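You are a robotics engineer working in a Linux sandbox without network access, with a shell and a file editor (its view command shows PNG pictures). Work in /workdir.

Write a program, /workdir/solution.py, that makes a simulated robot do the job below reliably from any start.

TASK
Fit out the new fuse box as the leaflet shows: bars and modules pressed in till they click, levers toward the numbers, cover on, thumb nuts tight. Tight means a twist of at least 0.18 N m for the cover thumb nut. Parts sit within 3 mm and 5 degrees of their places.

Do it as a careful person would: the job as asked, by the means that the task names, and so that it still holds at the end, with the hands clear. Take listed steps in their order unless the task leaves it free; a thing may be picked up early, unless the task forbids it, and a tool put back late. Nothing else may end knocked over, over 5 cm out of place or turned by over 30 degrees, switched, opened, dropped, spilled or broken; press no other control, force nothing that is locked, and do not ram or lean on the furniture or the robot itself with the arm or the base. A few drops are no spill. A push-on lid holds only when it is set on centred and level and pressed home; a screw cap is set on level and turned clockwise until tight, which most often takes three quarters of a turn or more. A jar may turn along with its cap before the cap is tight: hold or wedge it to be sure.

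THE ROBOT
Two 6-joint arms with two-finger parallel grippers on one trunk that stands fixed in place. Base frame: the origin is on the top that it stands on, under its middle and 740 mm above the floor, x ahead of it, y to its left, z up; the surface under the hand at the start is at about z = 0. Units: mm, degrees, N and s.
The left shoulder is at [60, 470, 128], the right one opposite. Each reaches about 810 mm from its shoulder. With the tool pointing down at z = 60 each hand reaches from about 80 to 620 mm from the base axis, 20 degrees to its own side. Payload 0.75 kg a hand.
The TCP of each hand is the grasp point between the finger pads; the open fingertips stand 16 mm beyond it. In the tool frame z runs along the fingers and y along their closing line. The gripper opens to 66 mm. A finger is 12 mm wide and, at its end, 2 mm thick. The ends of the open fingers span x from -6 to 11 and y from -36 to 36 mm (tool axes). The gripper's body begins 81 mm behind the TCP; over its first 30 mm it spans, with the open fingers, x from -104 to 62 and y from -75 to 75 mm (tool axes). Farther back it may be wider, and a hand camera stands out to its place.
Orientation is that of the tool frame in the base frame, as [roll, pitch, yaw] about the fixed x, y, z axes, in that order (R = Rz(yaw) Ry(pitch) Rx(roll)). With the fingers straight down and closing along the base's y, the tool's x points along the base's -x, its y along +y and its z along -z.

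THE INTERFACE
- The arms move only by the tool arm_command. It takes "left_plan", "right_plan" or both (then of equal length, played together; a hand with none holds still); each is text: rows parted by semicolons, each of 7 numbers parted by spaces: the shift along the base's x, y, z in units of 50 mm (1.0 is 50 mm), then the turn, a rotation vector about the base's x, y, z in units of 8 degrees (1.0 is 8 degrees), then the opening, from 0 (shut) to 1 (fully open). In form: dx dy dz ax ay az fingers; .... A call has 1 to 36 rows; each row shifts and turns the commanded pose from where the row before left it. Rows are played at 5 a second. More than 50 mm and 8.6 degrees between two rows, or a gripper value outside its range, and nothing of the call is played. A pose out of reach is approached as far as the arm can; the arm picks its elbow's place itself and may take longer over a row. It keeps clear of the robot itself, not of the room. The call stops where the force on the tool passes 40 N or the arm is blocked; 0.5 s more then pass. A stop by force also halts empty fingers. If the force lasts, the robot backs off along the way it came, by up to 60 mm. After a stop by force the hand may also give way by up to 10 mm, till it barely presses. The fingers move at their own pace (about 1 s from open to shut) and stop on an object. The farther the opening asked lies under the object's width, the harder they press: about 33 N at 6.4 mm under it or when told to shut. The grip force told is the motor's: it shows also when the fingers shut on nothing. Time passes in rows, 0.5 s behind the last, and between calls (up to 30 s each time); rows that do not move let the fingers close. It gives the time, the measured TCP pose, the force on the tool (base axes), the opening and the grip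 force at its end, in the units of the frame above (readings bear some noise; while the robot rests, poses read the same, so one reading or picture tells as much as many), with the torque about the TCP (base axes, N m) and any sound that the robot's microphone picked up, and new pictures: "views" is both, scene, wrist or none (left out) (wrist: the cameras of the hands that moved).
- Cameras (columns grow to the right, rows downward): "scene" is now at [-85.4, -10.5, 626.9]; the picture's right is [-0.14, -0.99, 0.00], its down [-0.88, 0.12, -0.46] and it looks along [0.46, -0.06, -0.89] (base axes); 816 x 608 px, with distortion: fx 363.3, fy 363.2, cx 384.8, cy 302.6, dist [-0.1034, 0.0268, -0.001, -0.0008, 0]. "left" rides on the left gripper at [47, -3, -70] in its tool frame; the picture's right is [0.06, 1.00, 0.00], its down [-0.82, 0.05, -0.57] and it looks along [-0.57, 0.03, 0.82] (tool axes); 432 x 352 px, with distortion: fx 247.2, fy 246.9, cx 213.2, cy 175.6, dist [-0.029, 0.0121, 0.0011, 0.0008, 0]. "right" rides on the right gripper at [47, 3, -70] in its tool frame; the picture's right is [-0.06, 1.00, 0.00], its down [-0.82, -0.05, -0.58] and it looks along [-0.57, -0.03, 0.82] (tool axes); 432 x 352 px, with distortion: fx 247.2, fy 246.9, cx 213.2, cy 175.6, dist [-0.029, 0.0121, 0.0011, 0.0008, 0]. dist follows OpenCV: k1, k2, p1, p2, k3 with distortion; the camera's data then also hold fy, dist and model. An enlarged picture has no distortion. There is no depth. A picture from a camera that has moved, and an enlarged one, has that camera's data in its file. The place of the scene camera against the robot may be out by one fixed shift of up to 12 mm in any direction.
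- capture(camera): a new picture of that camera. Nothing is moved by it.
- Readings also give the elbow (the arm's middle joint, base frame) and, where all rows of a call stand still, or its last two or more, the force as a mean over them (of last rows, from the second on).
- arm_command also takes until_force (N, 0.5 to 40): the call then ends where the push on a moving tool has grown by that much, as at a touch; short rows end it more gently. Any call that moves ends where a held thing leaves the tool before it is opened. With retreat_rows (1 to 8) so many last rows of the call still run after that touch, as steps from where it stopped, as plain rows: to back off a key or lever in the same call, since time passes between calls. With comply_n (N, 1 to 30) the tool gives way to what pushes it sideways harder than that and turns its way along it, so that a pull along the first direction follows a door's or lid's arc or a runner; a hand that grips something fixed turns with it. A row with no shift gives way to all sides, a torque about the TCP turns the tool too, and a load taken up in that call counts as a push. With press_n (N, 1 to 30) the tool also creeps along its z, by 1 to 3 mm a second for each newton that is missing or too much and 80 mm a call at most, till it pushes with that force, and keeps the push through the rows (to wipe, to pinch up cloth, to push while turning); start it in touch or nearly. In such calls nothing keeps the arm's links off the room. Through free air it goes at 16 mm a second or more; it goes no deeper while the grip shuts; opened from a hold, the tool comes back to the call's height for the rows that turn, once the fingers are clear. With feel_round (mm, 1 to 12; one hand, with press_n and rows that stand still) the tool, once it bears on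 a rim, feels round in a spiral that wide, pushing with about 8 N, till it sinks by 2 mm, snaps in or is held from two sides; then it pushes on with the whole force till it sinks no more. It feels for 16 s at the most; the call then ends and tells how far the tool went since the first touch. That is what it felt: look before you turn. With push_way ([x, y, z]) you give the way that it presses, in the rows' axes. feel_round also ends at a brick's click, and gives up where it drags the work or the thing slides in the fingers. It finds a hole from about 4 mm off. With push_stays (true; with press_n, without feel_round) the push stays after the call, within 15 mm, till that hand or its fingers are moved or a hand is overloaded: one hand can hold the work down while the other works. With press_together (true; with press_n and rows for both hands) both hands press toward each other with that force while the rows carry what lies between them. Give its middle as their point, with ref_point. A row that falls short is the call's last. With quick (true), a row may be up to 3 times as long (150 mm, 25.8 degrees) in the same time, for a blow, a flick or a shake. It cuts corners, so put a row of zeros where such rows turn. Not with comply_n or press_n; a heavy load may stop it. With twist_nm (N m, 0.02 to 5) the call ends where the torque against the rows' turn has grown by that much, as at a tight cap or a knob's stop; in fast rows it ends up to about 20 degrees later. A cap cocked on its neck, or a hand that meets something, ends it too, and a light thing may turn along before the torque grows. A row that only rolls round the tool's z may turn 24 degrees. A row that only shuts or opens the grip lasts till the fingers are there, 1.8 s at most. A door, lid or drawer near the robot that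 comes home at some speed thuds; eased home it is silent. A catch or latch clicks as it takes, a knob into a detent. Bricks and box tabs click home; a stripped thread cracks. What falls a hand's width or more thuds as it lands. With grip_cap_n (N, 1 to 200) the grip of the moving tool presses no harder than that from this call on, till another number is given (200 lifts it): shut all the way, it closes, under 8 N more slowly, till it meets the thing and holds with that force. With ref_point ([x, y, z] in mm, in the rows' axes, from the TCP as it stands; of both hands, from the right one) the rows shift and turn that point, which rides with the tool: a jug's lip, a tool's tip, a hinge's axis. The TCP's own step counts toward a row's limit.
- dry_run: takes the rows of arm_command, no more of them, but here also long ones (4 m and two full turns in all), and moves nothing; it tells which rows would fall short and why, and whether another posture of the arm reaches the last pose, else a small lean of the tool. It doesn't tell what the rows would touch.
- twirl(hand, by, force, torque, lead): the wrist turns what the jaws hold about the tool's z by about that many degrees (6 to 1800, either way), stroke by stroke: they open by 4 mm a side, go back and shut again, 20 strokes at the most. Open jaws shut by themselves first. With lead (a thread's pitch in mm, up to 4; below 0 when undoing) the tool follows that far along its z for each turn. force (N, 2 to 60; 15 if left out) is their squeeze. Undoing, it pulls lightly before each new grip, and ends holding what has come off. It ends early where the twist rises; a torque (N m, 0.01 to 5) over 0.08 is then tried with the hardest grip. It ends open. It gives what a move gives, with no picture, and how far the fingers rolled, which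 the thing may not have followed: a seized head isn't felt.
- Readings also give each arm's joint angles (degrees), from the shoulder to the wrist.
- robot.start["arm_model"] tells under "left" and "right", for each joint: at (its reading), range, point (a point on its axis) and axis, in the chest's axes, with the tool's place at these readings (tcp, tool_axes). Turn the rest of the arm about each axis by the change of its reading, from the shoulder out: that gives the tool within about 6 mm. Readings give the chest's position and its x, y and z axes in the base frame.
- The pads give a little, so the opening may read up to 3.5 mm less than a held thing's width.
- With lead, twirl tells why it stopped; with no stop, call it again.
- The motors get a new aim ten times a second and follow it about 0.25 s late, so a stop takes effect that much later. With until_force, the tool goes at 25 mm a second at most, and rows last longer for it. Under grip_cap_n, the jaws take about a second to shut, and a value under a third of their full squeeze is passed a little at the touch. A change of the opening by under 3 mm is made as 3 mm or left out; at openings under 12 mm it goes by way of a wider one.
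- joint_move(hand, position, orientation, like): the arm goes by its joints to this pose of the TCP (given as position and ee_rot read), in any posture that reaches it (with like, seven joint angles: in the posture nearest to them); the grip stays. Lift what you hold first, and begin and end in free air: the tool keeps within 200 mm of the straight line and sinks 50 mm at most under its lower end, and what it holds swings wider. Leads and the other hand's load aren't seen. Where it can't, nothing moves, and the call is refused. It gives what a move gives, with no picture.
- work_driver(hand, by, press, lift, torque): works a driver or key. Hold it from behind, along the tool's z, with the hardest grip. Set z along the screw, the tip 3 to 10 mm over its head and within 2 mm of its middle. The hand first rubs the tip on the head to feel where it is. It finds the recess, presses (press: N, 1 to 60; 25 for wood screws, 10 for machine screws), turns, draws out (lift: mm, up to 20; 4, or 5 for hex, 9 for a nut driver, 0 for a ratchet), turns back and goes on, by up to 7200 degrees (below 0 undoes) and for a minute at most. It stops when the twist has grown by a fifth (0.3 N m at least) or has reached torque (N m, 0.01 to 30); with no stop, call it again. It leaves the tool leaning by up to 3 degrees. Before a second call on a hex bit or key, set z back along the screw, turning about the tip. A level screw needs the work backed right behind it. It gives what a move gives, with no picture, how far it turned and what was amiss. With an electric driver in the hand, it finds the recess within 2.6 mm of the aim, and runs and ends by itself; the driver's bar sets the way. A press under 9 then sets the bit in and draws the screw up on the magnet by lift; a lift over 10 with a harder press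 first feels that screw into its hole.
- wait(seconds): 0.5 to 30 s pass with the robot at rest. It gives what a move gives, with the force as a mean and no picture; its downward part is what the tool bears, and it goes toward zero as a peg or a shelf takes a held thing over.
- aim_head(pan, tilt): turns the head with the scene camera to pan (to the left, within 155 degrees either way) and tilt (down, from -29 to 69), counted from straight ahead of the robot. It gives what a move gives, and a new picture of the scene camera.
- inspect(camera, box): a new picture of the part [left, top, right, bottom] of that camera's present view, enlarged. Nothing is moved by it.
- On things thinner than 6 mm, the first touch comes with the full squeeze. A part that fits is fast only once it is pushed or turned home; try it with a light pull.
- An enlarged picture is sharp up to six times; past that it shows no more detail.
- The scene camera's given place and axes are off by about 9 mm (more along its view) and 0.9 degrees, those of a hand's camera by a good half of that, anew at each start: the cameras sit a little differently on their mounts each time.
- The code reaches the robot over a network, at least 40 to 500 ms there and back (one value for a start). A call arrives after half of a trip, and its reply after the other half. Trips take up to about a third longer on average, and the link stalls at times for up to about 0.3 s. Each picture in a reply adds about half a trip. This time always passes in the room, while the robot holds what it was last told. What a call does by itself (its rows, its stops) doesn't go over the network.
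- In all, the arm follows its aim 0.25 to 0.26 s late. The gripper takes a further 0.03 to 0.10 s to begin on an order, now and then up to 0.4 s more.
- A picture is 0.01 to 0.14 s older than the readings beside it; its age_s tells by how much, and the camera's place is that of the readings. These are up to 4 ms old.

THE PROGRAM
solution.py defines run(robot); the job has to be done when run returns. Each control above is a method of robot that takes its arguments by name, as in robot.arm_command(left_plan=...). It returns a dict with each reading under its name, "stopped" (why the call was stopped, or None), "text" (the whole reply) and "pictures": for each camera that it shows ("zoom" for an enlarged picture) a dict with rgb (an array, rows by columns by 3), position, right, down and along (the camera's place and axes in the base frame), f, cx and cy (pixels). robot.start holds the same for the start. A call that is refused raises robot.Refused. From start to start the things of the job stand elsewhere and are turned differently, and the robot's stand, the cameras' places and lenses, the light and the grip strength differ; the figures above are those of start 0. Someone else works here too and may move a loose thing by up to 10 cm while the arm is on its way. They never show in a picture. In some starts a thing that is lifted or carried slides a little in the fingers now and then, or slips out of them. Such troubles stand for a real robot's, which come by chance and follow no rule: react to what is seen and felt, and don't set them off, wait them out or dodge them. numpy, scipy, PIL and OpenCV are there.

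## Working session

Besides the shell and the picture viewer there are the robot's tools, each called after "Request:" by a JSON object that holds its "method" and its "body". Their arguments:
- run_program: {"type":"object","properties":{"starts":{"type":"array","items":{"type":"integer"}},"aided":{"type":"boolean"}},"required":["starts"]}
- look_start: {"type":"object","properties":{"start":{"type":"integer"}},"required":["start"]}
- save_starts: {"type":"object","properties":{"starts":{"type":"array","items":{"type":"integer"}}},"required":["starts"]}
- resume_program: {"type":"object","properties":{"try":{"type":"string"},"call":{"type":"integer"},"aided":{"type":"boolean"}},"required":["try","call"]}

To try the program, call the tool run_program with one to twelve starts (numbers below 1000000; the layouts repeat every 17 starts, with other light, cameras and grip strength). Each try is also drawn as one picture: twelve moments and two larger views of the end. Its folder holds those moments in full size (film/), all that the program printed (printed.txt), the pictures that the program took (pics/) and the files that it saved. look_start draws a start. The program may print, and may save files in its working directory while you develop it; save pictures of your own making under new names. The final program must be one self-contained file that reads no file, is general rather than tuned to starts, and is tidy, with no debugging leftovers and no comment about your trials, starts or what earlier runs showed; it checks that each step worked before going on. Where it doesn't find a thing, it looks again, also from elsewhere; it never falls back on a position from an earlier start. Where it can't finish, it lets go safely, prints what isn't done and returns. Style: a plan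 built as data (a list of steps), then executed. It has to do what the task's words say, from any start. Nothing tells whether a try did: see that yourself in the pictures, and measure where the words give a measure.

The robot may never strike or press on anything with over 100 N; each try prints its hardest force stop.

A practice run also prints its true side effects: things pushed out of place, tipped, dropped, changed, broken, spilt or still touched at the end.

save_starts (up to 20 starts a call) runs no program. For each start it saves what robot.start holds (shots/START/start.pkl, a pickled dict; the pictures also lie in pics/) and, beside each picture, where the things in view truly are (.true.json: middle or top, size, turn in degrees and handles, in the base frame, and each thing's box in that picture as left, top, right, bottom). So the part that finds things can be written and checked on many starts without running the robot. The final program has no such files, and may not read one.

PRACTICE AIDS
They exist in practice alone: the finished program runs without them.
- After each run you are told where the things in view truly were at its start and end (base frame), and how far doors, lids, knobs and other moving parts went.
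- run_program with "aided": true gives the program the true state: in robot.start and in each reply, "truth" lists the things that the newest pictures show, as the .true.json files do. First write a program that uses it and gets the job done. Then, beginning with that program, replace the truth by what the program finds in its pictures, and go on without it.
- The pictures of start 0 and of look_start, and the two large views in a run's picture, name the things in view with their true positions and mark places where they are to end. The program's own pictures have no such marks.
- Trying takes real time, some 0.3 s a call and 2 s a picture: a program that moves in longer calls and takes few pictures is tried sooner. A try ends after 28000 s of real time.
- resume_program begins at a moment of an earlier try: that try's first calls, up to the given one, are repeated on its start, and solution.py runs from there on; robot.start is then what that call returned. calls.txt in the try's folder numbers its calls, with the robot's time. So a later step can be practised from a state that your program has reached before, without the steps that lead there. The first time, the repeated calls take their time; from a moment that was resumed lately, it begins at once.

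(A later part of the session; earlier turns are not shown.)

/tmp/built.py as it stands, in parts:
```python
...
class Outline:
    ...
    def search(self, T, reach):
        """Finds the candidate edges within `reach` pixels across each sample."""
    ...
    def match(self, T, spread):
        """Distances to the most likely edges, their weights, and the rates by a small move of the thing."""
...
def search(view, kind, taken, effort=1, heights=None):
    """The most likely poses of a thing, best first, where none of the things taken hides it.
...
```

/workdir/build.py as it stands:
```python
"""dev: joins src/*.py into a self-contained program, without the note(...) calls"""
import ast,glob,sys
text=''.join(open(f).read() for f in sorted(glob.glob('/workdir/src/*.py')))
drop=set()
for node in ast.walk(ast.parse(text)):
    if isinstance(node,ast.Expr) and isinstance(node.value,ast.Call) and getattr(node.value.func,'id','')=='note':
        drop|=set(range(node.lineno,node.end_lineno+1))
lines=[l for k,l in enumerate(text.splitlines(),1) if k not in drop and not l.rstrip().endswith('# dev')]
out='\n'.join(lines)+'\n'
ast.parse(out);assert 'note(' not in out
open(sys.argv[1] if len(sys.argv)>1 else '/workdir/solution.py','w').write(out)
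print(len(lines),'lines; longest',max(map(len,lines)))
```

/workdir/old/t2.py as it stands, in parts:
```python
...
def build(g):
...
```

```bash
cd /workdir && for s in 59 63; do echo == $s; grep -E "DROP|stray|seat\?|TROUBLE|TRUTH| leg " runs/030_start$s/log.txt | cut -c1-150 | head -52; done; cat crop.py mont.py
```

```text
== 59
53 c114 t196 leg neutral bar left 27 36.51 False False [493.6 473.8   7. ] [0. 1. 0.]
67 c136 t232 leg neutral bar left 37 16.43 False False [550.3 555.5   0. ] [0. 0. 1.]
81 c159 t267 leg neutral bar left 0 2.28 True False [294.3 103.9  35.5] [0. 0. 1.]
92 c176 t295 DROP neutral bar [126.4 109.1   5.4] [('neutral terminal bar', [468.0, 13.0, 7.0], 90)]
93 c176 t295 TROUBLE neutral bar dropped
97 c182 t303 seat? neutral bar 0.09 [ 1.8 -1.7  3.8 -4.7  0.4  0.2]
111 c204 t303 stray neutral bar 0.49 2 23 [455.7  13.2  24.4] [ 0.1  0.6 -0.8]
113 c204 t303 leg neutral bar left 27 42.05 False False [558.5 377.4   7. ] [0. 1. 0.]
127 c226 t364 leg neutral bar left 37 16.14 False False [552.8 448.1   0. ] [0. 0. 1.]
141 c249 t400 leg neutral bar left 1 2.03 True False [294.3 103.9  35.5] [0. 0. 1.]
182 c290 t454 TRUTH neutral bar [  0.1  -0.8   0.5   0.    0.  180. ] [239.  56.]
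183 c290 t454 leg earth bar left 2 28.36 False False [143.7 282.2   7. ] [0. 1. 0.]
197 c313 t486 leg earth bar left 37 14.92 False False [142.5 264.    0. ] [0. 0. 1.]
211 c336 t522 leg earth bar left 1 1.51 True False [296.6  11.6  35.5] [0. 0. 1.]
222 c353 t547 DROP earth bar [-56.4 102.7  37.9] [('earth terminal bar', [370.0, 77.0, 7.0], 90)]
223 c353 t547 TROUBLE earth bar dropped
227 c358 t553 seat? earth bar 0.07 [-0.5  1.3  5.3  2.5 -1.1 -0.7]
241 c382 t553 leg earth bar left 2 30.42 False False [109.4 234.9   7. ] [0. 1. 0.]
255 c404 t608 leg earth bar left 37 14.93 False False [ 72.3 219.1   0. ] [0. 0. 1.]
269 c427 t644 leg earth bar left 1 1.55 True False [296.6  11.6  35.5] [0. 0. 1.]
304 c463 t689 TRUTH earth bar [ 0.1 -0.4  0.5  0.   0.   0. ] [239.  56.]
305 c463 t689 leg main switch right 22 35.25 False False [ 363.7 -427.1   17.6] [1. 0. 0.]
319 c486 t726 leg main switch right 15 21.36 False False [416.4 201.7   0. ] [0. 0. 1.]
333 c508 t762 leg main switch left 1 1.36 True False [232.3 128.2  23.3] [0. 0. 1.]
344 c526 t792 DROP main switch [ 14.1 -19.2  33.5] [('main switch', [215.0, 78.0, 49.0], 85)]
345 c526 t792 TROUBLE main switch dropped
349 c531 t799 seat? main switch 0.05 [-0.9  0.8  6.2  0.7  0.5  0.1]
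363 c561 t799 stray main switch 0.23 2 24 [249.5  40.7 102.7] [ 0.6 -0.2 -0.8]
368 c579 t834 stray main switch 0.24 2 29 [248.3  46.6  97.9] [ 0.6 -0.2 -0.8]
373 c598 t853 stray main switch 0.25 1 11 [246.   74.7 106.1] [-0.6 -0.1 -0.8]
375 c598 t853 TROUBLE main switch it is not found
379 c602 t872 seat? main switch 0.05 [-0.5  0.8  6.1  0.6 -0.   0.3]
393 c632 t872 stray main switch 0.22 2 15 [251.8  61.7  98.6] [-0.6 -0.3 -0.8]
398 c645 t905 stray main switch 0.24 2 16 [250.9  46.9  94.2] [ 0.6 -0.3 -0.8]
403 c662 t920 stray main switch 0.20 1 11 [256.9  21.2  84.6] [ 0.4 -0.9 -0.3]
405 c662 t920 TROUBLE main switch it is not found
409 c666 t937 seat? main switch 0.05 [-0.4  0.8  5.9  0.6 -0.3  0.2]
423 c696 t937 stray main switch 0.15 2 30 [262.4  40.   96.9] [ 0.6 -0.3 -0.8]
428 c711 t973 stray main switch 0.20 2 22 [254.4  30.9  93.8] [ 0.6 -0.5 -0.6]
433 c729 t990 stray main switch 0.21 1 10 [277.6  59.4  93.6] [ 0.5 -0.6 -0.6]
435 c729 t990 TROUBLE main switch it is not found
439 c733 t1007 seat? main switch 0.05 [-0.7  1.2  5.5  0.8  0.2  0.3]
453 c764 t1007 stray main switch 0.61 2 33 [182.8 103.9  45.2] [-1.   0.1  0.1]
455 c764 t1007 leg main switch left 16 15.78 False False [ 76.9 158.    0. ] [0. 0. 1.]
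469 c786 t1077 leg main switch left 1 0.81 True False [232.3 128.2  23.3] [0. 0. 1.]
510 c828 t1138 TRUTH main switch [-0.   0.3  0.7  0.   0.   0. ] [239.  56.]
511 c828 t1138 leg earth leakage switch right 22 40.49 False False [ 363.  -286.3   17.6] [1. 0. 0.]
525 c856 t1186 leg earth leakage switch right 11 20.32 False False [ 70.4 213.4   0. ] [0. 0. 1.]
539 c879 t1228 leg earth leakage switch left 1 1.79 True False [233.1  92.2  23.3] [0. 0. 1.]
550 c899 t1275 DROP earth leakage switch [-25.9  -4.   23.4] [('earth leakage switch', [211.0, 58.0, 48.0], 89)]
551 c899 t1275 TROUBLE earth leakage switch dropped
555 c904 t1282 seat? earth leakage switch 0.12 [-0.8  0.2  0.1 -2.6 -0.4 -0. ]
== 63
53 c121 t152 leg neutral bar left ('spare', 23) 49.08 False False [ 90.6 127.8   7. ] [0. 1. 0.]
67 c143 t184 leg neutral bar left 37 14.65 False False [ 79.7 123.7   0. ] [0. 0. 1.]
81 c167 t220 leg neutral bar left 0 1.17 True False [326.  113.3  35.5] [0. 0. 1.]
92 c184 t242 DROP neutral bar [-96.8 -68.6   0.8] [('neutral terminal bar', [229.0, 198.0, 48.0], 92)]
93 c184 t242 TROUBLE neutral bar dropped
97 c190 t247 seat? neutral bar 0.09 [ 0.  -0.5  2.7 -1.1  0.   0.1]
112 c219 t247 stray neutral bar 0.50 2 38 [233.6 192.5  65.7] [ 0.5  0.5 -0.7]
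113 c223 t247 stray second thumb nut 0.53 4 36 [181.5 295.7   3.1] [-0.  0.  1.]
115 c223 t247 leg neutral bar left 8 40.62 False False [104.7 305.    7. ] [0. 1. 0.]
117 c225 t279 leg neutral bar left 3 28.30 False False [ 83.6 150.8   7. ] [0. 1. 0.]
119 c227 t287 leg neutral bar left 2 27.92 False False [109.8 186.9   7. ] [0. 1. 0.]
121 c229 t294 leg neutral bar left 2 27.69 False False [120.  283.8   7. ] [0. 1. 0.]
123 c231 t297 leg neutral bar left 34 18.61 False False [116.7 204.3   0. ] [0. 0. 1.]
125 c234 t307 TROUBLE neutral bar it is not where it was seen
129 c239 t313 seat? neutral bar 0.10 [ 0.  -0.3  2.4 -1.1 -0.   0.1]
143 c263 t313 stray neutral bar 0.53 2 36 [231.  190.6  68.1] [ 0.5  0.6 -0.6]
144 c266 t313 stray second thumb nut 0.54 3 31 [181.5 295.9   2.7] [-0. -0.  1.]
146 c266 t313 leg neutral bar left 9 28.98 False False [ 99.1 178.1   7. ] [0. 1. 0.]
148 c268 t342 leg neutral bar left 8 27.54 False False [124.  268.1   7. ] [0. 1. 0.]
162 c290 t373 leg neutral bar left 37 14.72 False False [100.9 224.7   0. ] [0. 0. 1.]
166 c294 t380 TROUBLE neutral bar it is not where it was seen
170 c299 t387 seat? neutral bar 0.10 [ 0.  -0.5  2.8 -1.1  0.   0.1]
186 c326 t387 leg neutral bar left 38 30.85 False False [120.8 189.5   7. ] [0. 1. 0.]
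200 c350 t436 leg neutral bar left 34 16.45 False False [114.5 255.8   0. ] [0. 0. 1.]
214 c373 t463 leg neutral bar left 0 1.07 True False [326.  113.3  35.5] [0. 0. 1.]
225 c388 t488 TROUBLE neutral bar it is not between the fingers
229 c394 t494 seat? neutral bar 0.56 [-0.6  0.3  1.4  0.9  0.   0.4]
243 c413 t494 leg neutral bar left 0 0.39 True True [326.  113.3  35.5] [0. 0. 1.]
270 c442 t535 TRUTH neutral bar [-0.1 -0.4  0.5  0.   0.   1. ] [257.  66.]
271 c442 t535 leg earth bar left 39 25.56 False False [109.7 198.7   0. ] [0. 0. 1.]
285 c467 t575 leg earth bar left 1 1.51 True False [325.3  21.1  35.5] [0. 0. 1.]
296 c485 t602 DROP earth bar [-106.3   74.6   32.2] [('earth terminal bar', [397.0, 130.0, 7.0], 90)]
297 c485 t602 TROUBLE earth bar dropped
301 c490 t607 seat? earth bar 0.08 [ 0.7 -0.7  2.8 -1.3 -0.1  0. ]
314 c516 t607 stray second thumb nut 0.53 4 35 [181.1 295.5   3.3] [0. 0. 1.]
316 c516 t607 leg earth bar left 3 28.93 False False [118.  202.5   7. ] [0. 1. 0.]
330 c540 t665 leg earth bar left 37 14.98 False False [ 82.4 217.2   0. ] [0. 0. 1.]
340 c553 t686 TROUBLE earth bar the left arm was stopped (stopped in row 4 (left hand): the held thing left the tool; the commanded pose is now the me
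344 c559 t694 seat? earth bar 0.08 [-0.4 -0.8  3.  -1.2 -1.  -0.6]
359 c580 t694 leg earth bar left 34 19.89 False False [120.6 216.3   0. ] [0. 0. 1.]
373 c603 t739 leg earth bar left 1 1.51 True False [325.3  21.1  35.5] [0. 0. 1.]
408 c639 t778 TRUTH earth bar [ -0.1   1.2   0.5   0.    0.  180. ] [257.  66.]
409 c639 t778 leg main switch right 15 24.71 False False [ 95.2 149.2   0. ] [0. 0. 1.]
423 c663 t814 leg main switch left 1 0.91 True False [265.2 139.7  23.3] [0. 0. 1.]
434 c683 t856 DROP main switch [ 98.8 -26.8  29.3] [('main switch', [225.0, 47.0, 66.0], 7)]
435 c683 t856 TROUBLE main switch dropped
439 c688 t863 seat? main switch 0.05 [ 0.7 -0.3  2.9 -0.2 -0.5 -0. ]
455 c733 t863 stray main switch 0.20 2 26 [169.4  30.8  91.7] [ 0.4 -0.7 -0.6]
456 c736 t863 stray second thumb nut 0.51 3 32 [181.2 295.5   3.1] [-0. -0.  1.]
461 c753 t895 stray main switch 0.23 2 17 [171.9  14.3  90.5] [ 0.5 -0.3 -0.8]
466 c771 t907 stray main switch 0.26 2 29 [163.9  25.6  85.4] [-0.4 -0.1 -0.9]
468 c771 t907 TROUBLE main switch it is not found
from lib import *
# crop.py out scale cols  file:shape ...   raw and overlay crops round the first drawn thing
def both(path,shape,scale,k=0,margin=14):
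    v,P=noted(path);T=P[k]
    a=draw(v,[(shape,T)],scale,crop=margin*scale,r=14);uv=v.project(apply(T,shape.vertices))*scale
    im=cv2.resize(v.rgb[:,:,::-1],None,fx=scale,fy=scale,interpolation=cv2.INTER_CUBIC);lo=np.maximum(uv.min(0)-margin*scale,0).astype(int);hi=(uv.max(0)+margin*scale).astype(int)
    return np.hstack([im[lo[1]:hi[1],lo[0]:hi[0]],a])
def row(ims):
    h=max(i.shape[0] for i in ims);return np.hstack([np.pad(i,((0,h-i.shape[0]),(0,4),(0,0))) for i in ims])
def col(ims):
    w=max(i.shape[1] for i in ims);return np.vstack([np.pad(i,((0,4),(0,w-i.shape[1]),(0,0))) for i in ims])
import sys,cv2,numpy as np
def mont(files,out,cols=2,scale=1.0):
    ims=[cv2.imread(f) if isinstance(f,str) else f for f in files]
    ims=[cv2.resize(i,None,fx=scale,fy=scale,interpolation=cv2.INTER_AREA if scale<1 else cv2.INTER_CUBIC) for i in ims]
    h=max(i.shape[0] for i in ims);w=max(i.shape[1] for i in ims)
    rows=(len(ims)+cols-1)//cols
    M=np.zeros((rows*h,cols*w,3),np.uint8)
    for k,i in enumerate(ims):
        M[k//cols*h:k//cols*h+i.shape[0],k%cols*w:k%cols*w+i.shape[1]]=i
    cv2.imwrite(out,M)
if __name__=='__main__':
    mont(sys.argv[4:],sys.argv[1],int(sys.argv[2]),float(sys.argv[3]))
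```

```bash
cd /workdir && python mont.py view/a.png 2 0.5 runs/030_start19/n0340.jpg runs/030_start57/n0215.jpg runs/030_start59/n0363.jpg runs/030_start63/n0455.jpg runs/030_start63/n0112.jpg runs/030_start59/n0111.jpg; grep -E "DROP|stray|TROUBLE|TRUTH| leg " runs/030_start59/log.txt | awk '$1>551' | cut -c1-150 | head -30
```

```text
568 c942 t1282 stray earth leakage switch 0.33 4 57 [188.1 130.8 126.4] [-0.2  0.5 -0.8]
570 c942 t1282 leg earth leakage switch left ('spare', 44) 43.88 False False [579.2 501.8  17.6] [-1.  0.  0.]
572 c945 t1344 leg earth leakage switch left ('spare', 23) 47.00 False False [465.8 393.3  17.6] [-1.  0.  0.]
574 c948 t1361 TROUBLE earth leakage switch it is not where it was seen
591 c993 t1368 stray earth leakage switch 0.39 4 42 [193.6 131.3 106.9] [ 0.2 -0.9 -0.3]
593 c993 t1368 leg earth leakage switch left ('spare', 35.0) 31.37 False False [124.  270.4   0. ] [0. 0. 1.]
595 c996 t1426 TROUBLE earth leakage switch it is not where it was seen
612 c1037 t1434 stray earth leakage switch 0.30 4 41 [259.8 -34.1  83.8] [-0.1 -0.9 -0.5]
617 c1060 t1477 stray earth leakage switch 0.30 2 22 [130.7 143.8 103.5] [ 0.4  0.5 -0.8]
622 c1080 t1502 stray earth leakage switch 0.36 5 45 [ 127.3 -894.8   41.5] [-0.8  0.6 -0.1]
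624 c1080 t1502 leg earth leakage switch right ('spare', 44) 42.64 False False [ 359.9 -404.9   17.6] [-1.  0.  0.]
626 c1082 t1535 TROUBLE earth leakage switch it is not where it was seen
647 c1152 t1578 stray earth leakage switch 0.32 3 36 [185.  138.9 120.3] [-0.2  0.9 -0.4]
649 c1152 t1578 leg earth leakage switch left ('spare', 44) 43.72 False False [566.2 484.9  17.6] [-1.  0.  0.]
651 c1154 t1613 TROUBLE earth leakage switch it is not where it was seen
668 c1197 t1620 stray earth leakage switch 0.34 5 60 [141.2 133.6  92.5] [-0.2 -0.6  0.7]
670 c1197 t1620 leg earth leakage switch left 0 3.63 True False [233.1  92.2  23.3] [0. 0. 1.]
672 c1199 t1672 TROUBLE earth leakage switch it is not where it was seen
689 c1239 t1678 stray earth leakage switch 0.30 3 27 [ 671.7 -432.6   49.3] [-0.8  0.5 -0.3]
694 c1265 t1719 stray earth leakage switch 0.34 4 41 [184.3 139.  120.6] [ 0.2 -0.9 -0.4]
696 c1265 t1719 leg earth leakage switch left ('spare', 35.0) 31.17 False False [476.5 407.7   0. ] [0. 0. 1.]
698 c1267 t1757 leg earth leakage switch left ('spare', 35.0) 31.42 False False [120.8 246.3   0. ] [0. 0. 1.]
700 c1269 t1761 leg earth leakage switch left ('spare', 35.0) 32.72 False False [531.5 436.    0. ] [0. 0. 1.]
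702 c1271 t1765 leg earth leakage switch left ('spare', 44) 45.44 False False [578.1 485.1  17.6] [1. 0. 0.]
704 c1274 t1777 TROUBLE earth leakage switch it is not where it was seen
721 c1319 t1788 stray earth leakage switch 0.31 5 52 [186.5 126.4 132.8] [ 0.3 -0.5 -0.8]
723 c1319 t1788 leg earth leakage switch left ('spare', 44) 43.58 False False [442.8 405.9  17.6] [1. 0. 0.]
725 c1321 t1840 TROUBLE earth leakage switch it is not where it was seen
```

View /workdir/view/a.png

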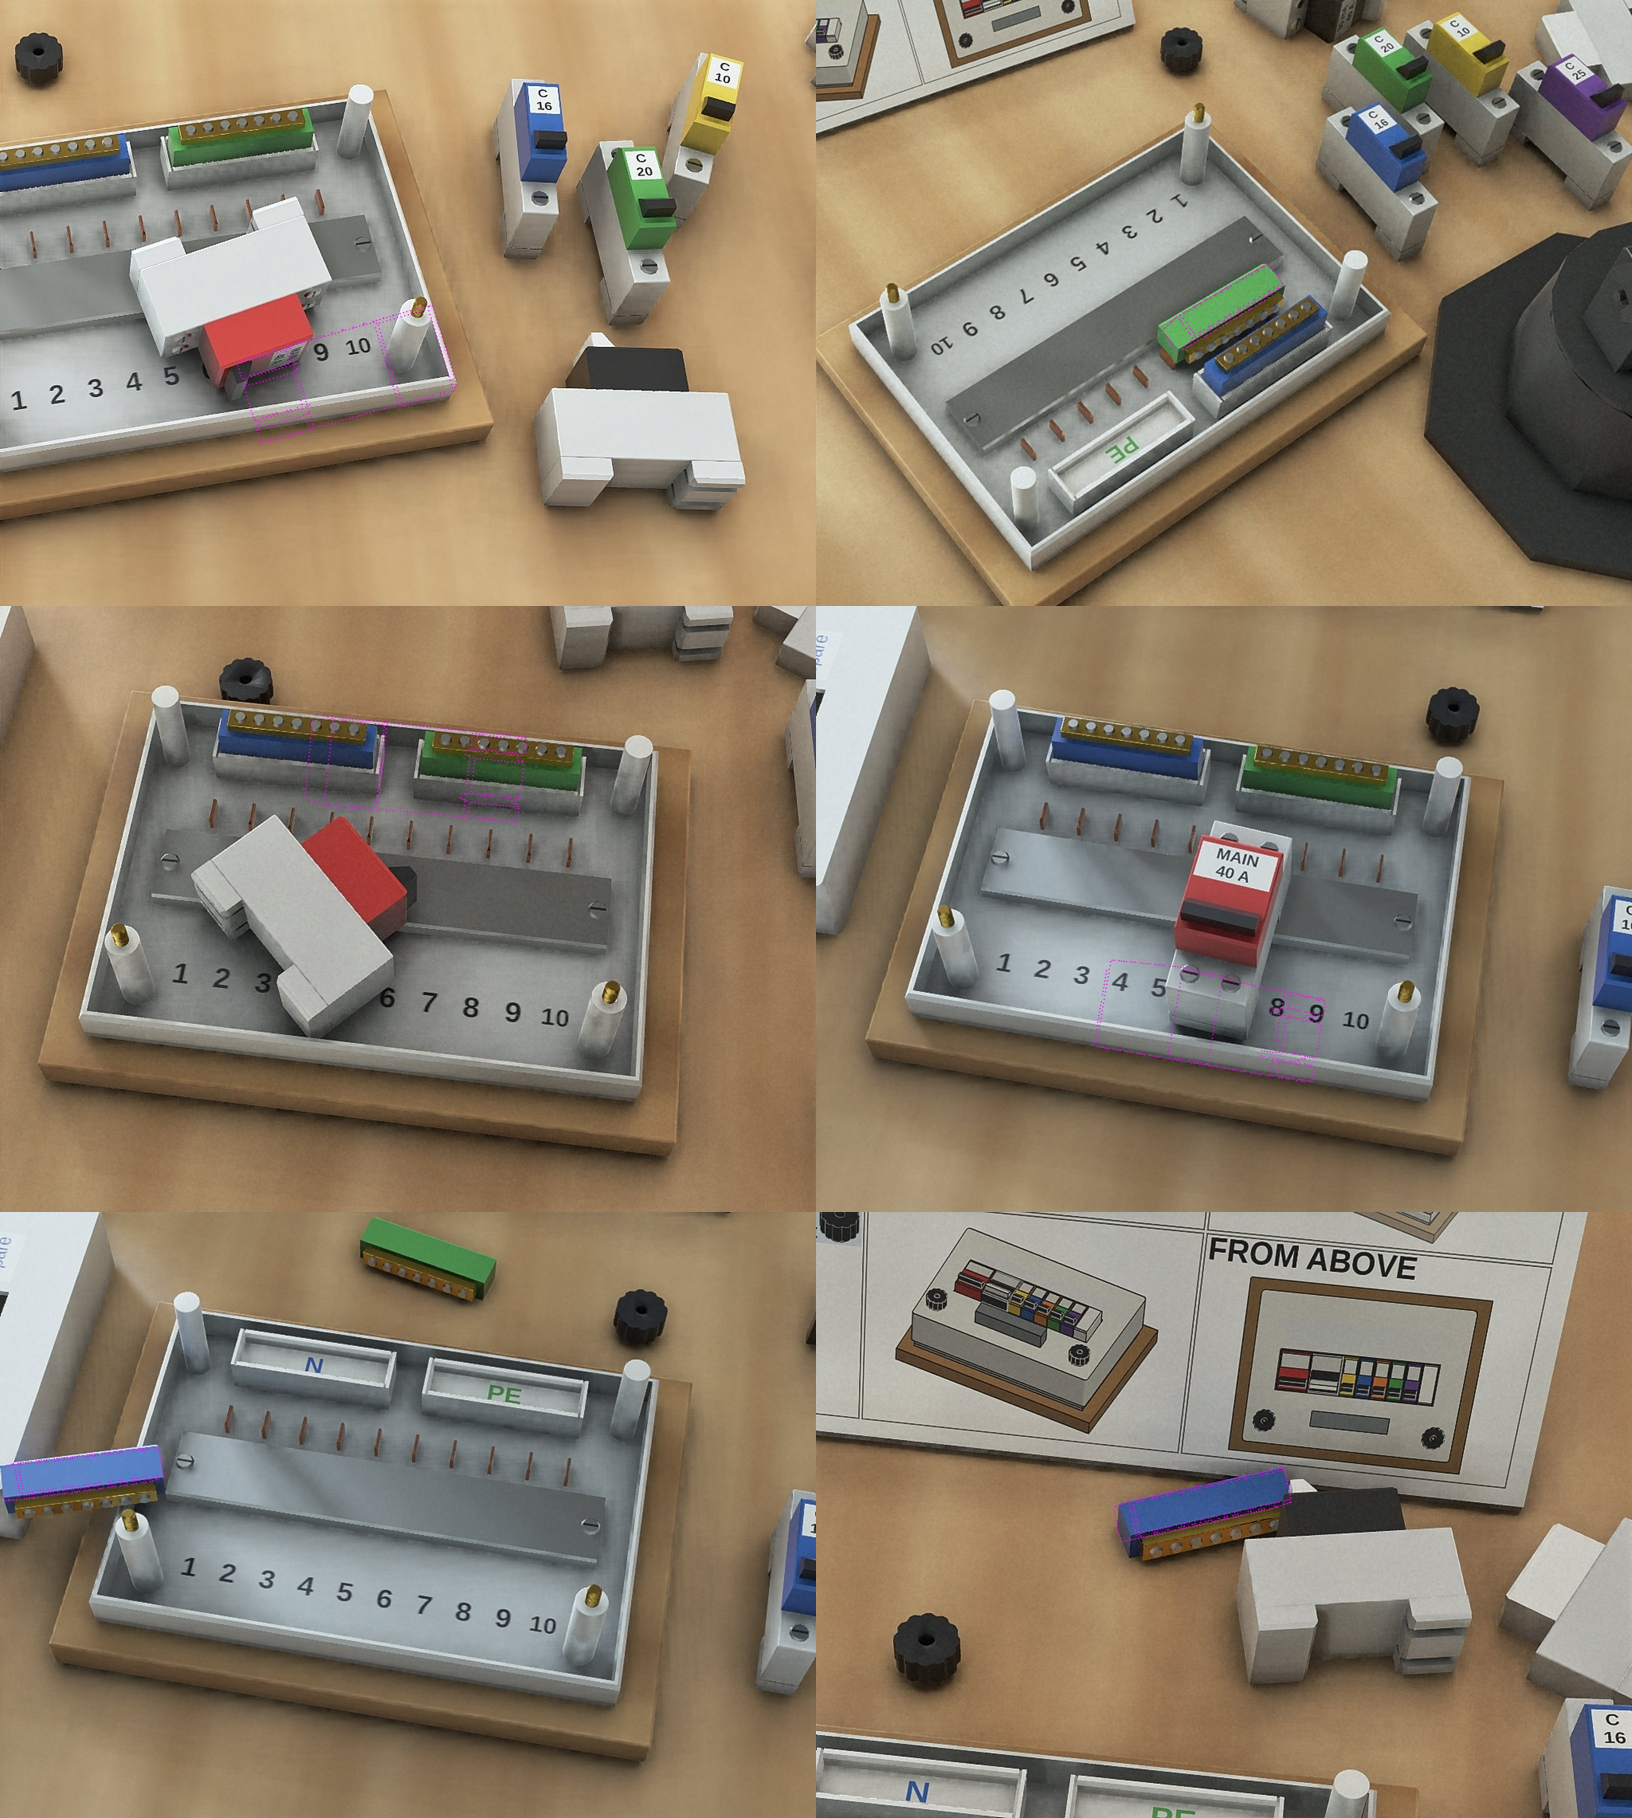

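```bash
cd /workdir
cat > s1.py <<'EOF'
"""dev: collects drop samples from torture runs"""
from lib import *
import re
S=[]
for d in sorted(sum([glob.glob(f'/workdir/runs/{r}_start*') for r in sys.argv[1:]],[])):
    L=[l.rstrip() for l in open(d+'/log.txt') if l[0].isdigit()]
    for i,l in enumerate(L):
        m=re.match(r'(\d+) c(\d+) t\d+ DROP (.*?) \[.*?\] (\[.*\])',l)
        if not m: continue
        tr=eval(m[4]);st=sorted(glob.glob(d+'/state_pre*.pkl'),key=lambda f:(int(re.findall(r'pre(\d+)',f)[0])<int(m[2]),int(re.findall(r'pre(\d+)',f)[0])))[0]
        full=zoom=None
        for k in L[i+1:]:
            w=k.split()
            if w[3]=='stray' and m[3] in k and zoom is None: zoom=d+'/n%04d.pkl'%int(w[0])
            if w[3]=='dropview' and zoom is None: zoom=d+'/n%04d.pkl'%int(w[0])
            if w[3]=='again': full=d+'/n%04d.pkl'%int(w[0]);break
        if full: S.append(dict(run=d[-11:],name=m[3],truth=tr,state=st,full=full,zoom=zoom));print(len(S)-1,d[-11:],m[3],tr,bool(zoom))
pickle.dump(S,open('drops.pkl','wb'))
EOF
python s1.py 030; ls runs/030_start19/pics | tail -4; ls runs/030_start19/pics | wc -l; du -sh runs; df -h /workdir | tail -1
```

```text
965_zoom.json
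965_zoom.png
966_zoom.json
966_zoom.png
1402
8.2G	runs
/dev/vda        252G   11G   72G  13% /Traceback (most recent call last):
  File "/workdir/s1.py", line 10, in <module>
    tr=eval(m[4]);st=sorted(glob.glob(d+'/state_pre*.pkl'),key=lambda f:(int(re.findall(r'pre(\d+)',f)[0])<int(m[2]),int(re.findall(r'pre(\d+)',f)[0])))[0]
                     ~~~~~~^^^^^^^^^^^^^^^^^^^^^^^^^^^^^^^^^^^^^^^^^^^^^^^^^^^^^^^^^^^^^^^^^^^^^^^^^^^^^^^^^^^^^^^^^^^^^^^^^^^^^^^^^^^^^^^^^^^^^^^^^^^^^
  File "/workdir/s1.py", line 10, in <lambda>
    tr=eval(m[4]);st=sorted(glob.glob(d+'/state_pre*.pkl'),key=lambda f:(int(re.findall(r'pre(\d+)',f)[0])<int(m[2]),int(re.findall(r'pre(\d+)',f)[0])))[0]
                                                                             ~~~~~~~~~~~~~~~~~~~~~~~~~^^^
IndexError: list index out of range
```

```bash
cd /workdir && ls runs/030_start19 | grep state; sed -i "s#st=sorted(glob.glob(d+'/state_pre\*.pkl')#st=sorted(glob.glob(d+'/state_pre[0-9]*.pkl')#" s1.py && python s1.py 030
```

```text
state_0.pkl
state_1.pkl
state_pre154.pkl
state_pre322.pkl
state_pre481.pkl
state_pre541.pkl
state_pre602.pkl
state_pre663.pkl
state_pre729.pkl
state_pre793.pkl
state_pre859.pkl
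state_prep.pkl
0 030_start19 neutral bar [('neutral terminal bar', [186.0, -70.0, 36.0], 0)] True
1 030_start19 earth bar [('earth terminal bar', [231.0, -69.0, 38.0], 87)] True
2 030_start19 main switch [('main switch', [219.0, -79.0, 47.0], 100)] True
3 030_start57 neutral bar [('neutral terminal bar', [27.0, -265.0, 7.0], 90)] False
4 030_start57 earth bar [('earth terminal bar', [203.0, -304.0, 40.0], 90)] True
5 030_start59 neutral bar [('neutral terminal bar', [468.0, 13.0, 7.0], 90)] True
6 030_start59 earth bar [('earth terminal bar', [370.0, 77.0, 7.0], 90)] False
7 030_start59 main switch [('main switch', [215.0, 78.0, 49.0], 85)] True
8 030_start59 earth leakage switch [('earth leakage switch', [211.0, 58.0, 48.0], 89)] True
9 030_start63 neutral bar [('neutral terminal bar', [229.0, 198.0, 48.0], 92)] True
10 030_start63 earth bar [('earth terminal bar', [397.0, 130.0, 7.0], 90)] False
11 030_start63 main switch [('main switch', [225.0, 47.0, 66.0], 7)] True
```

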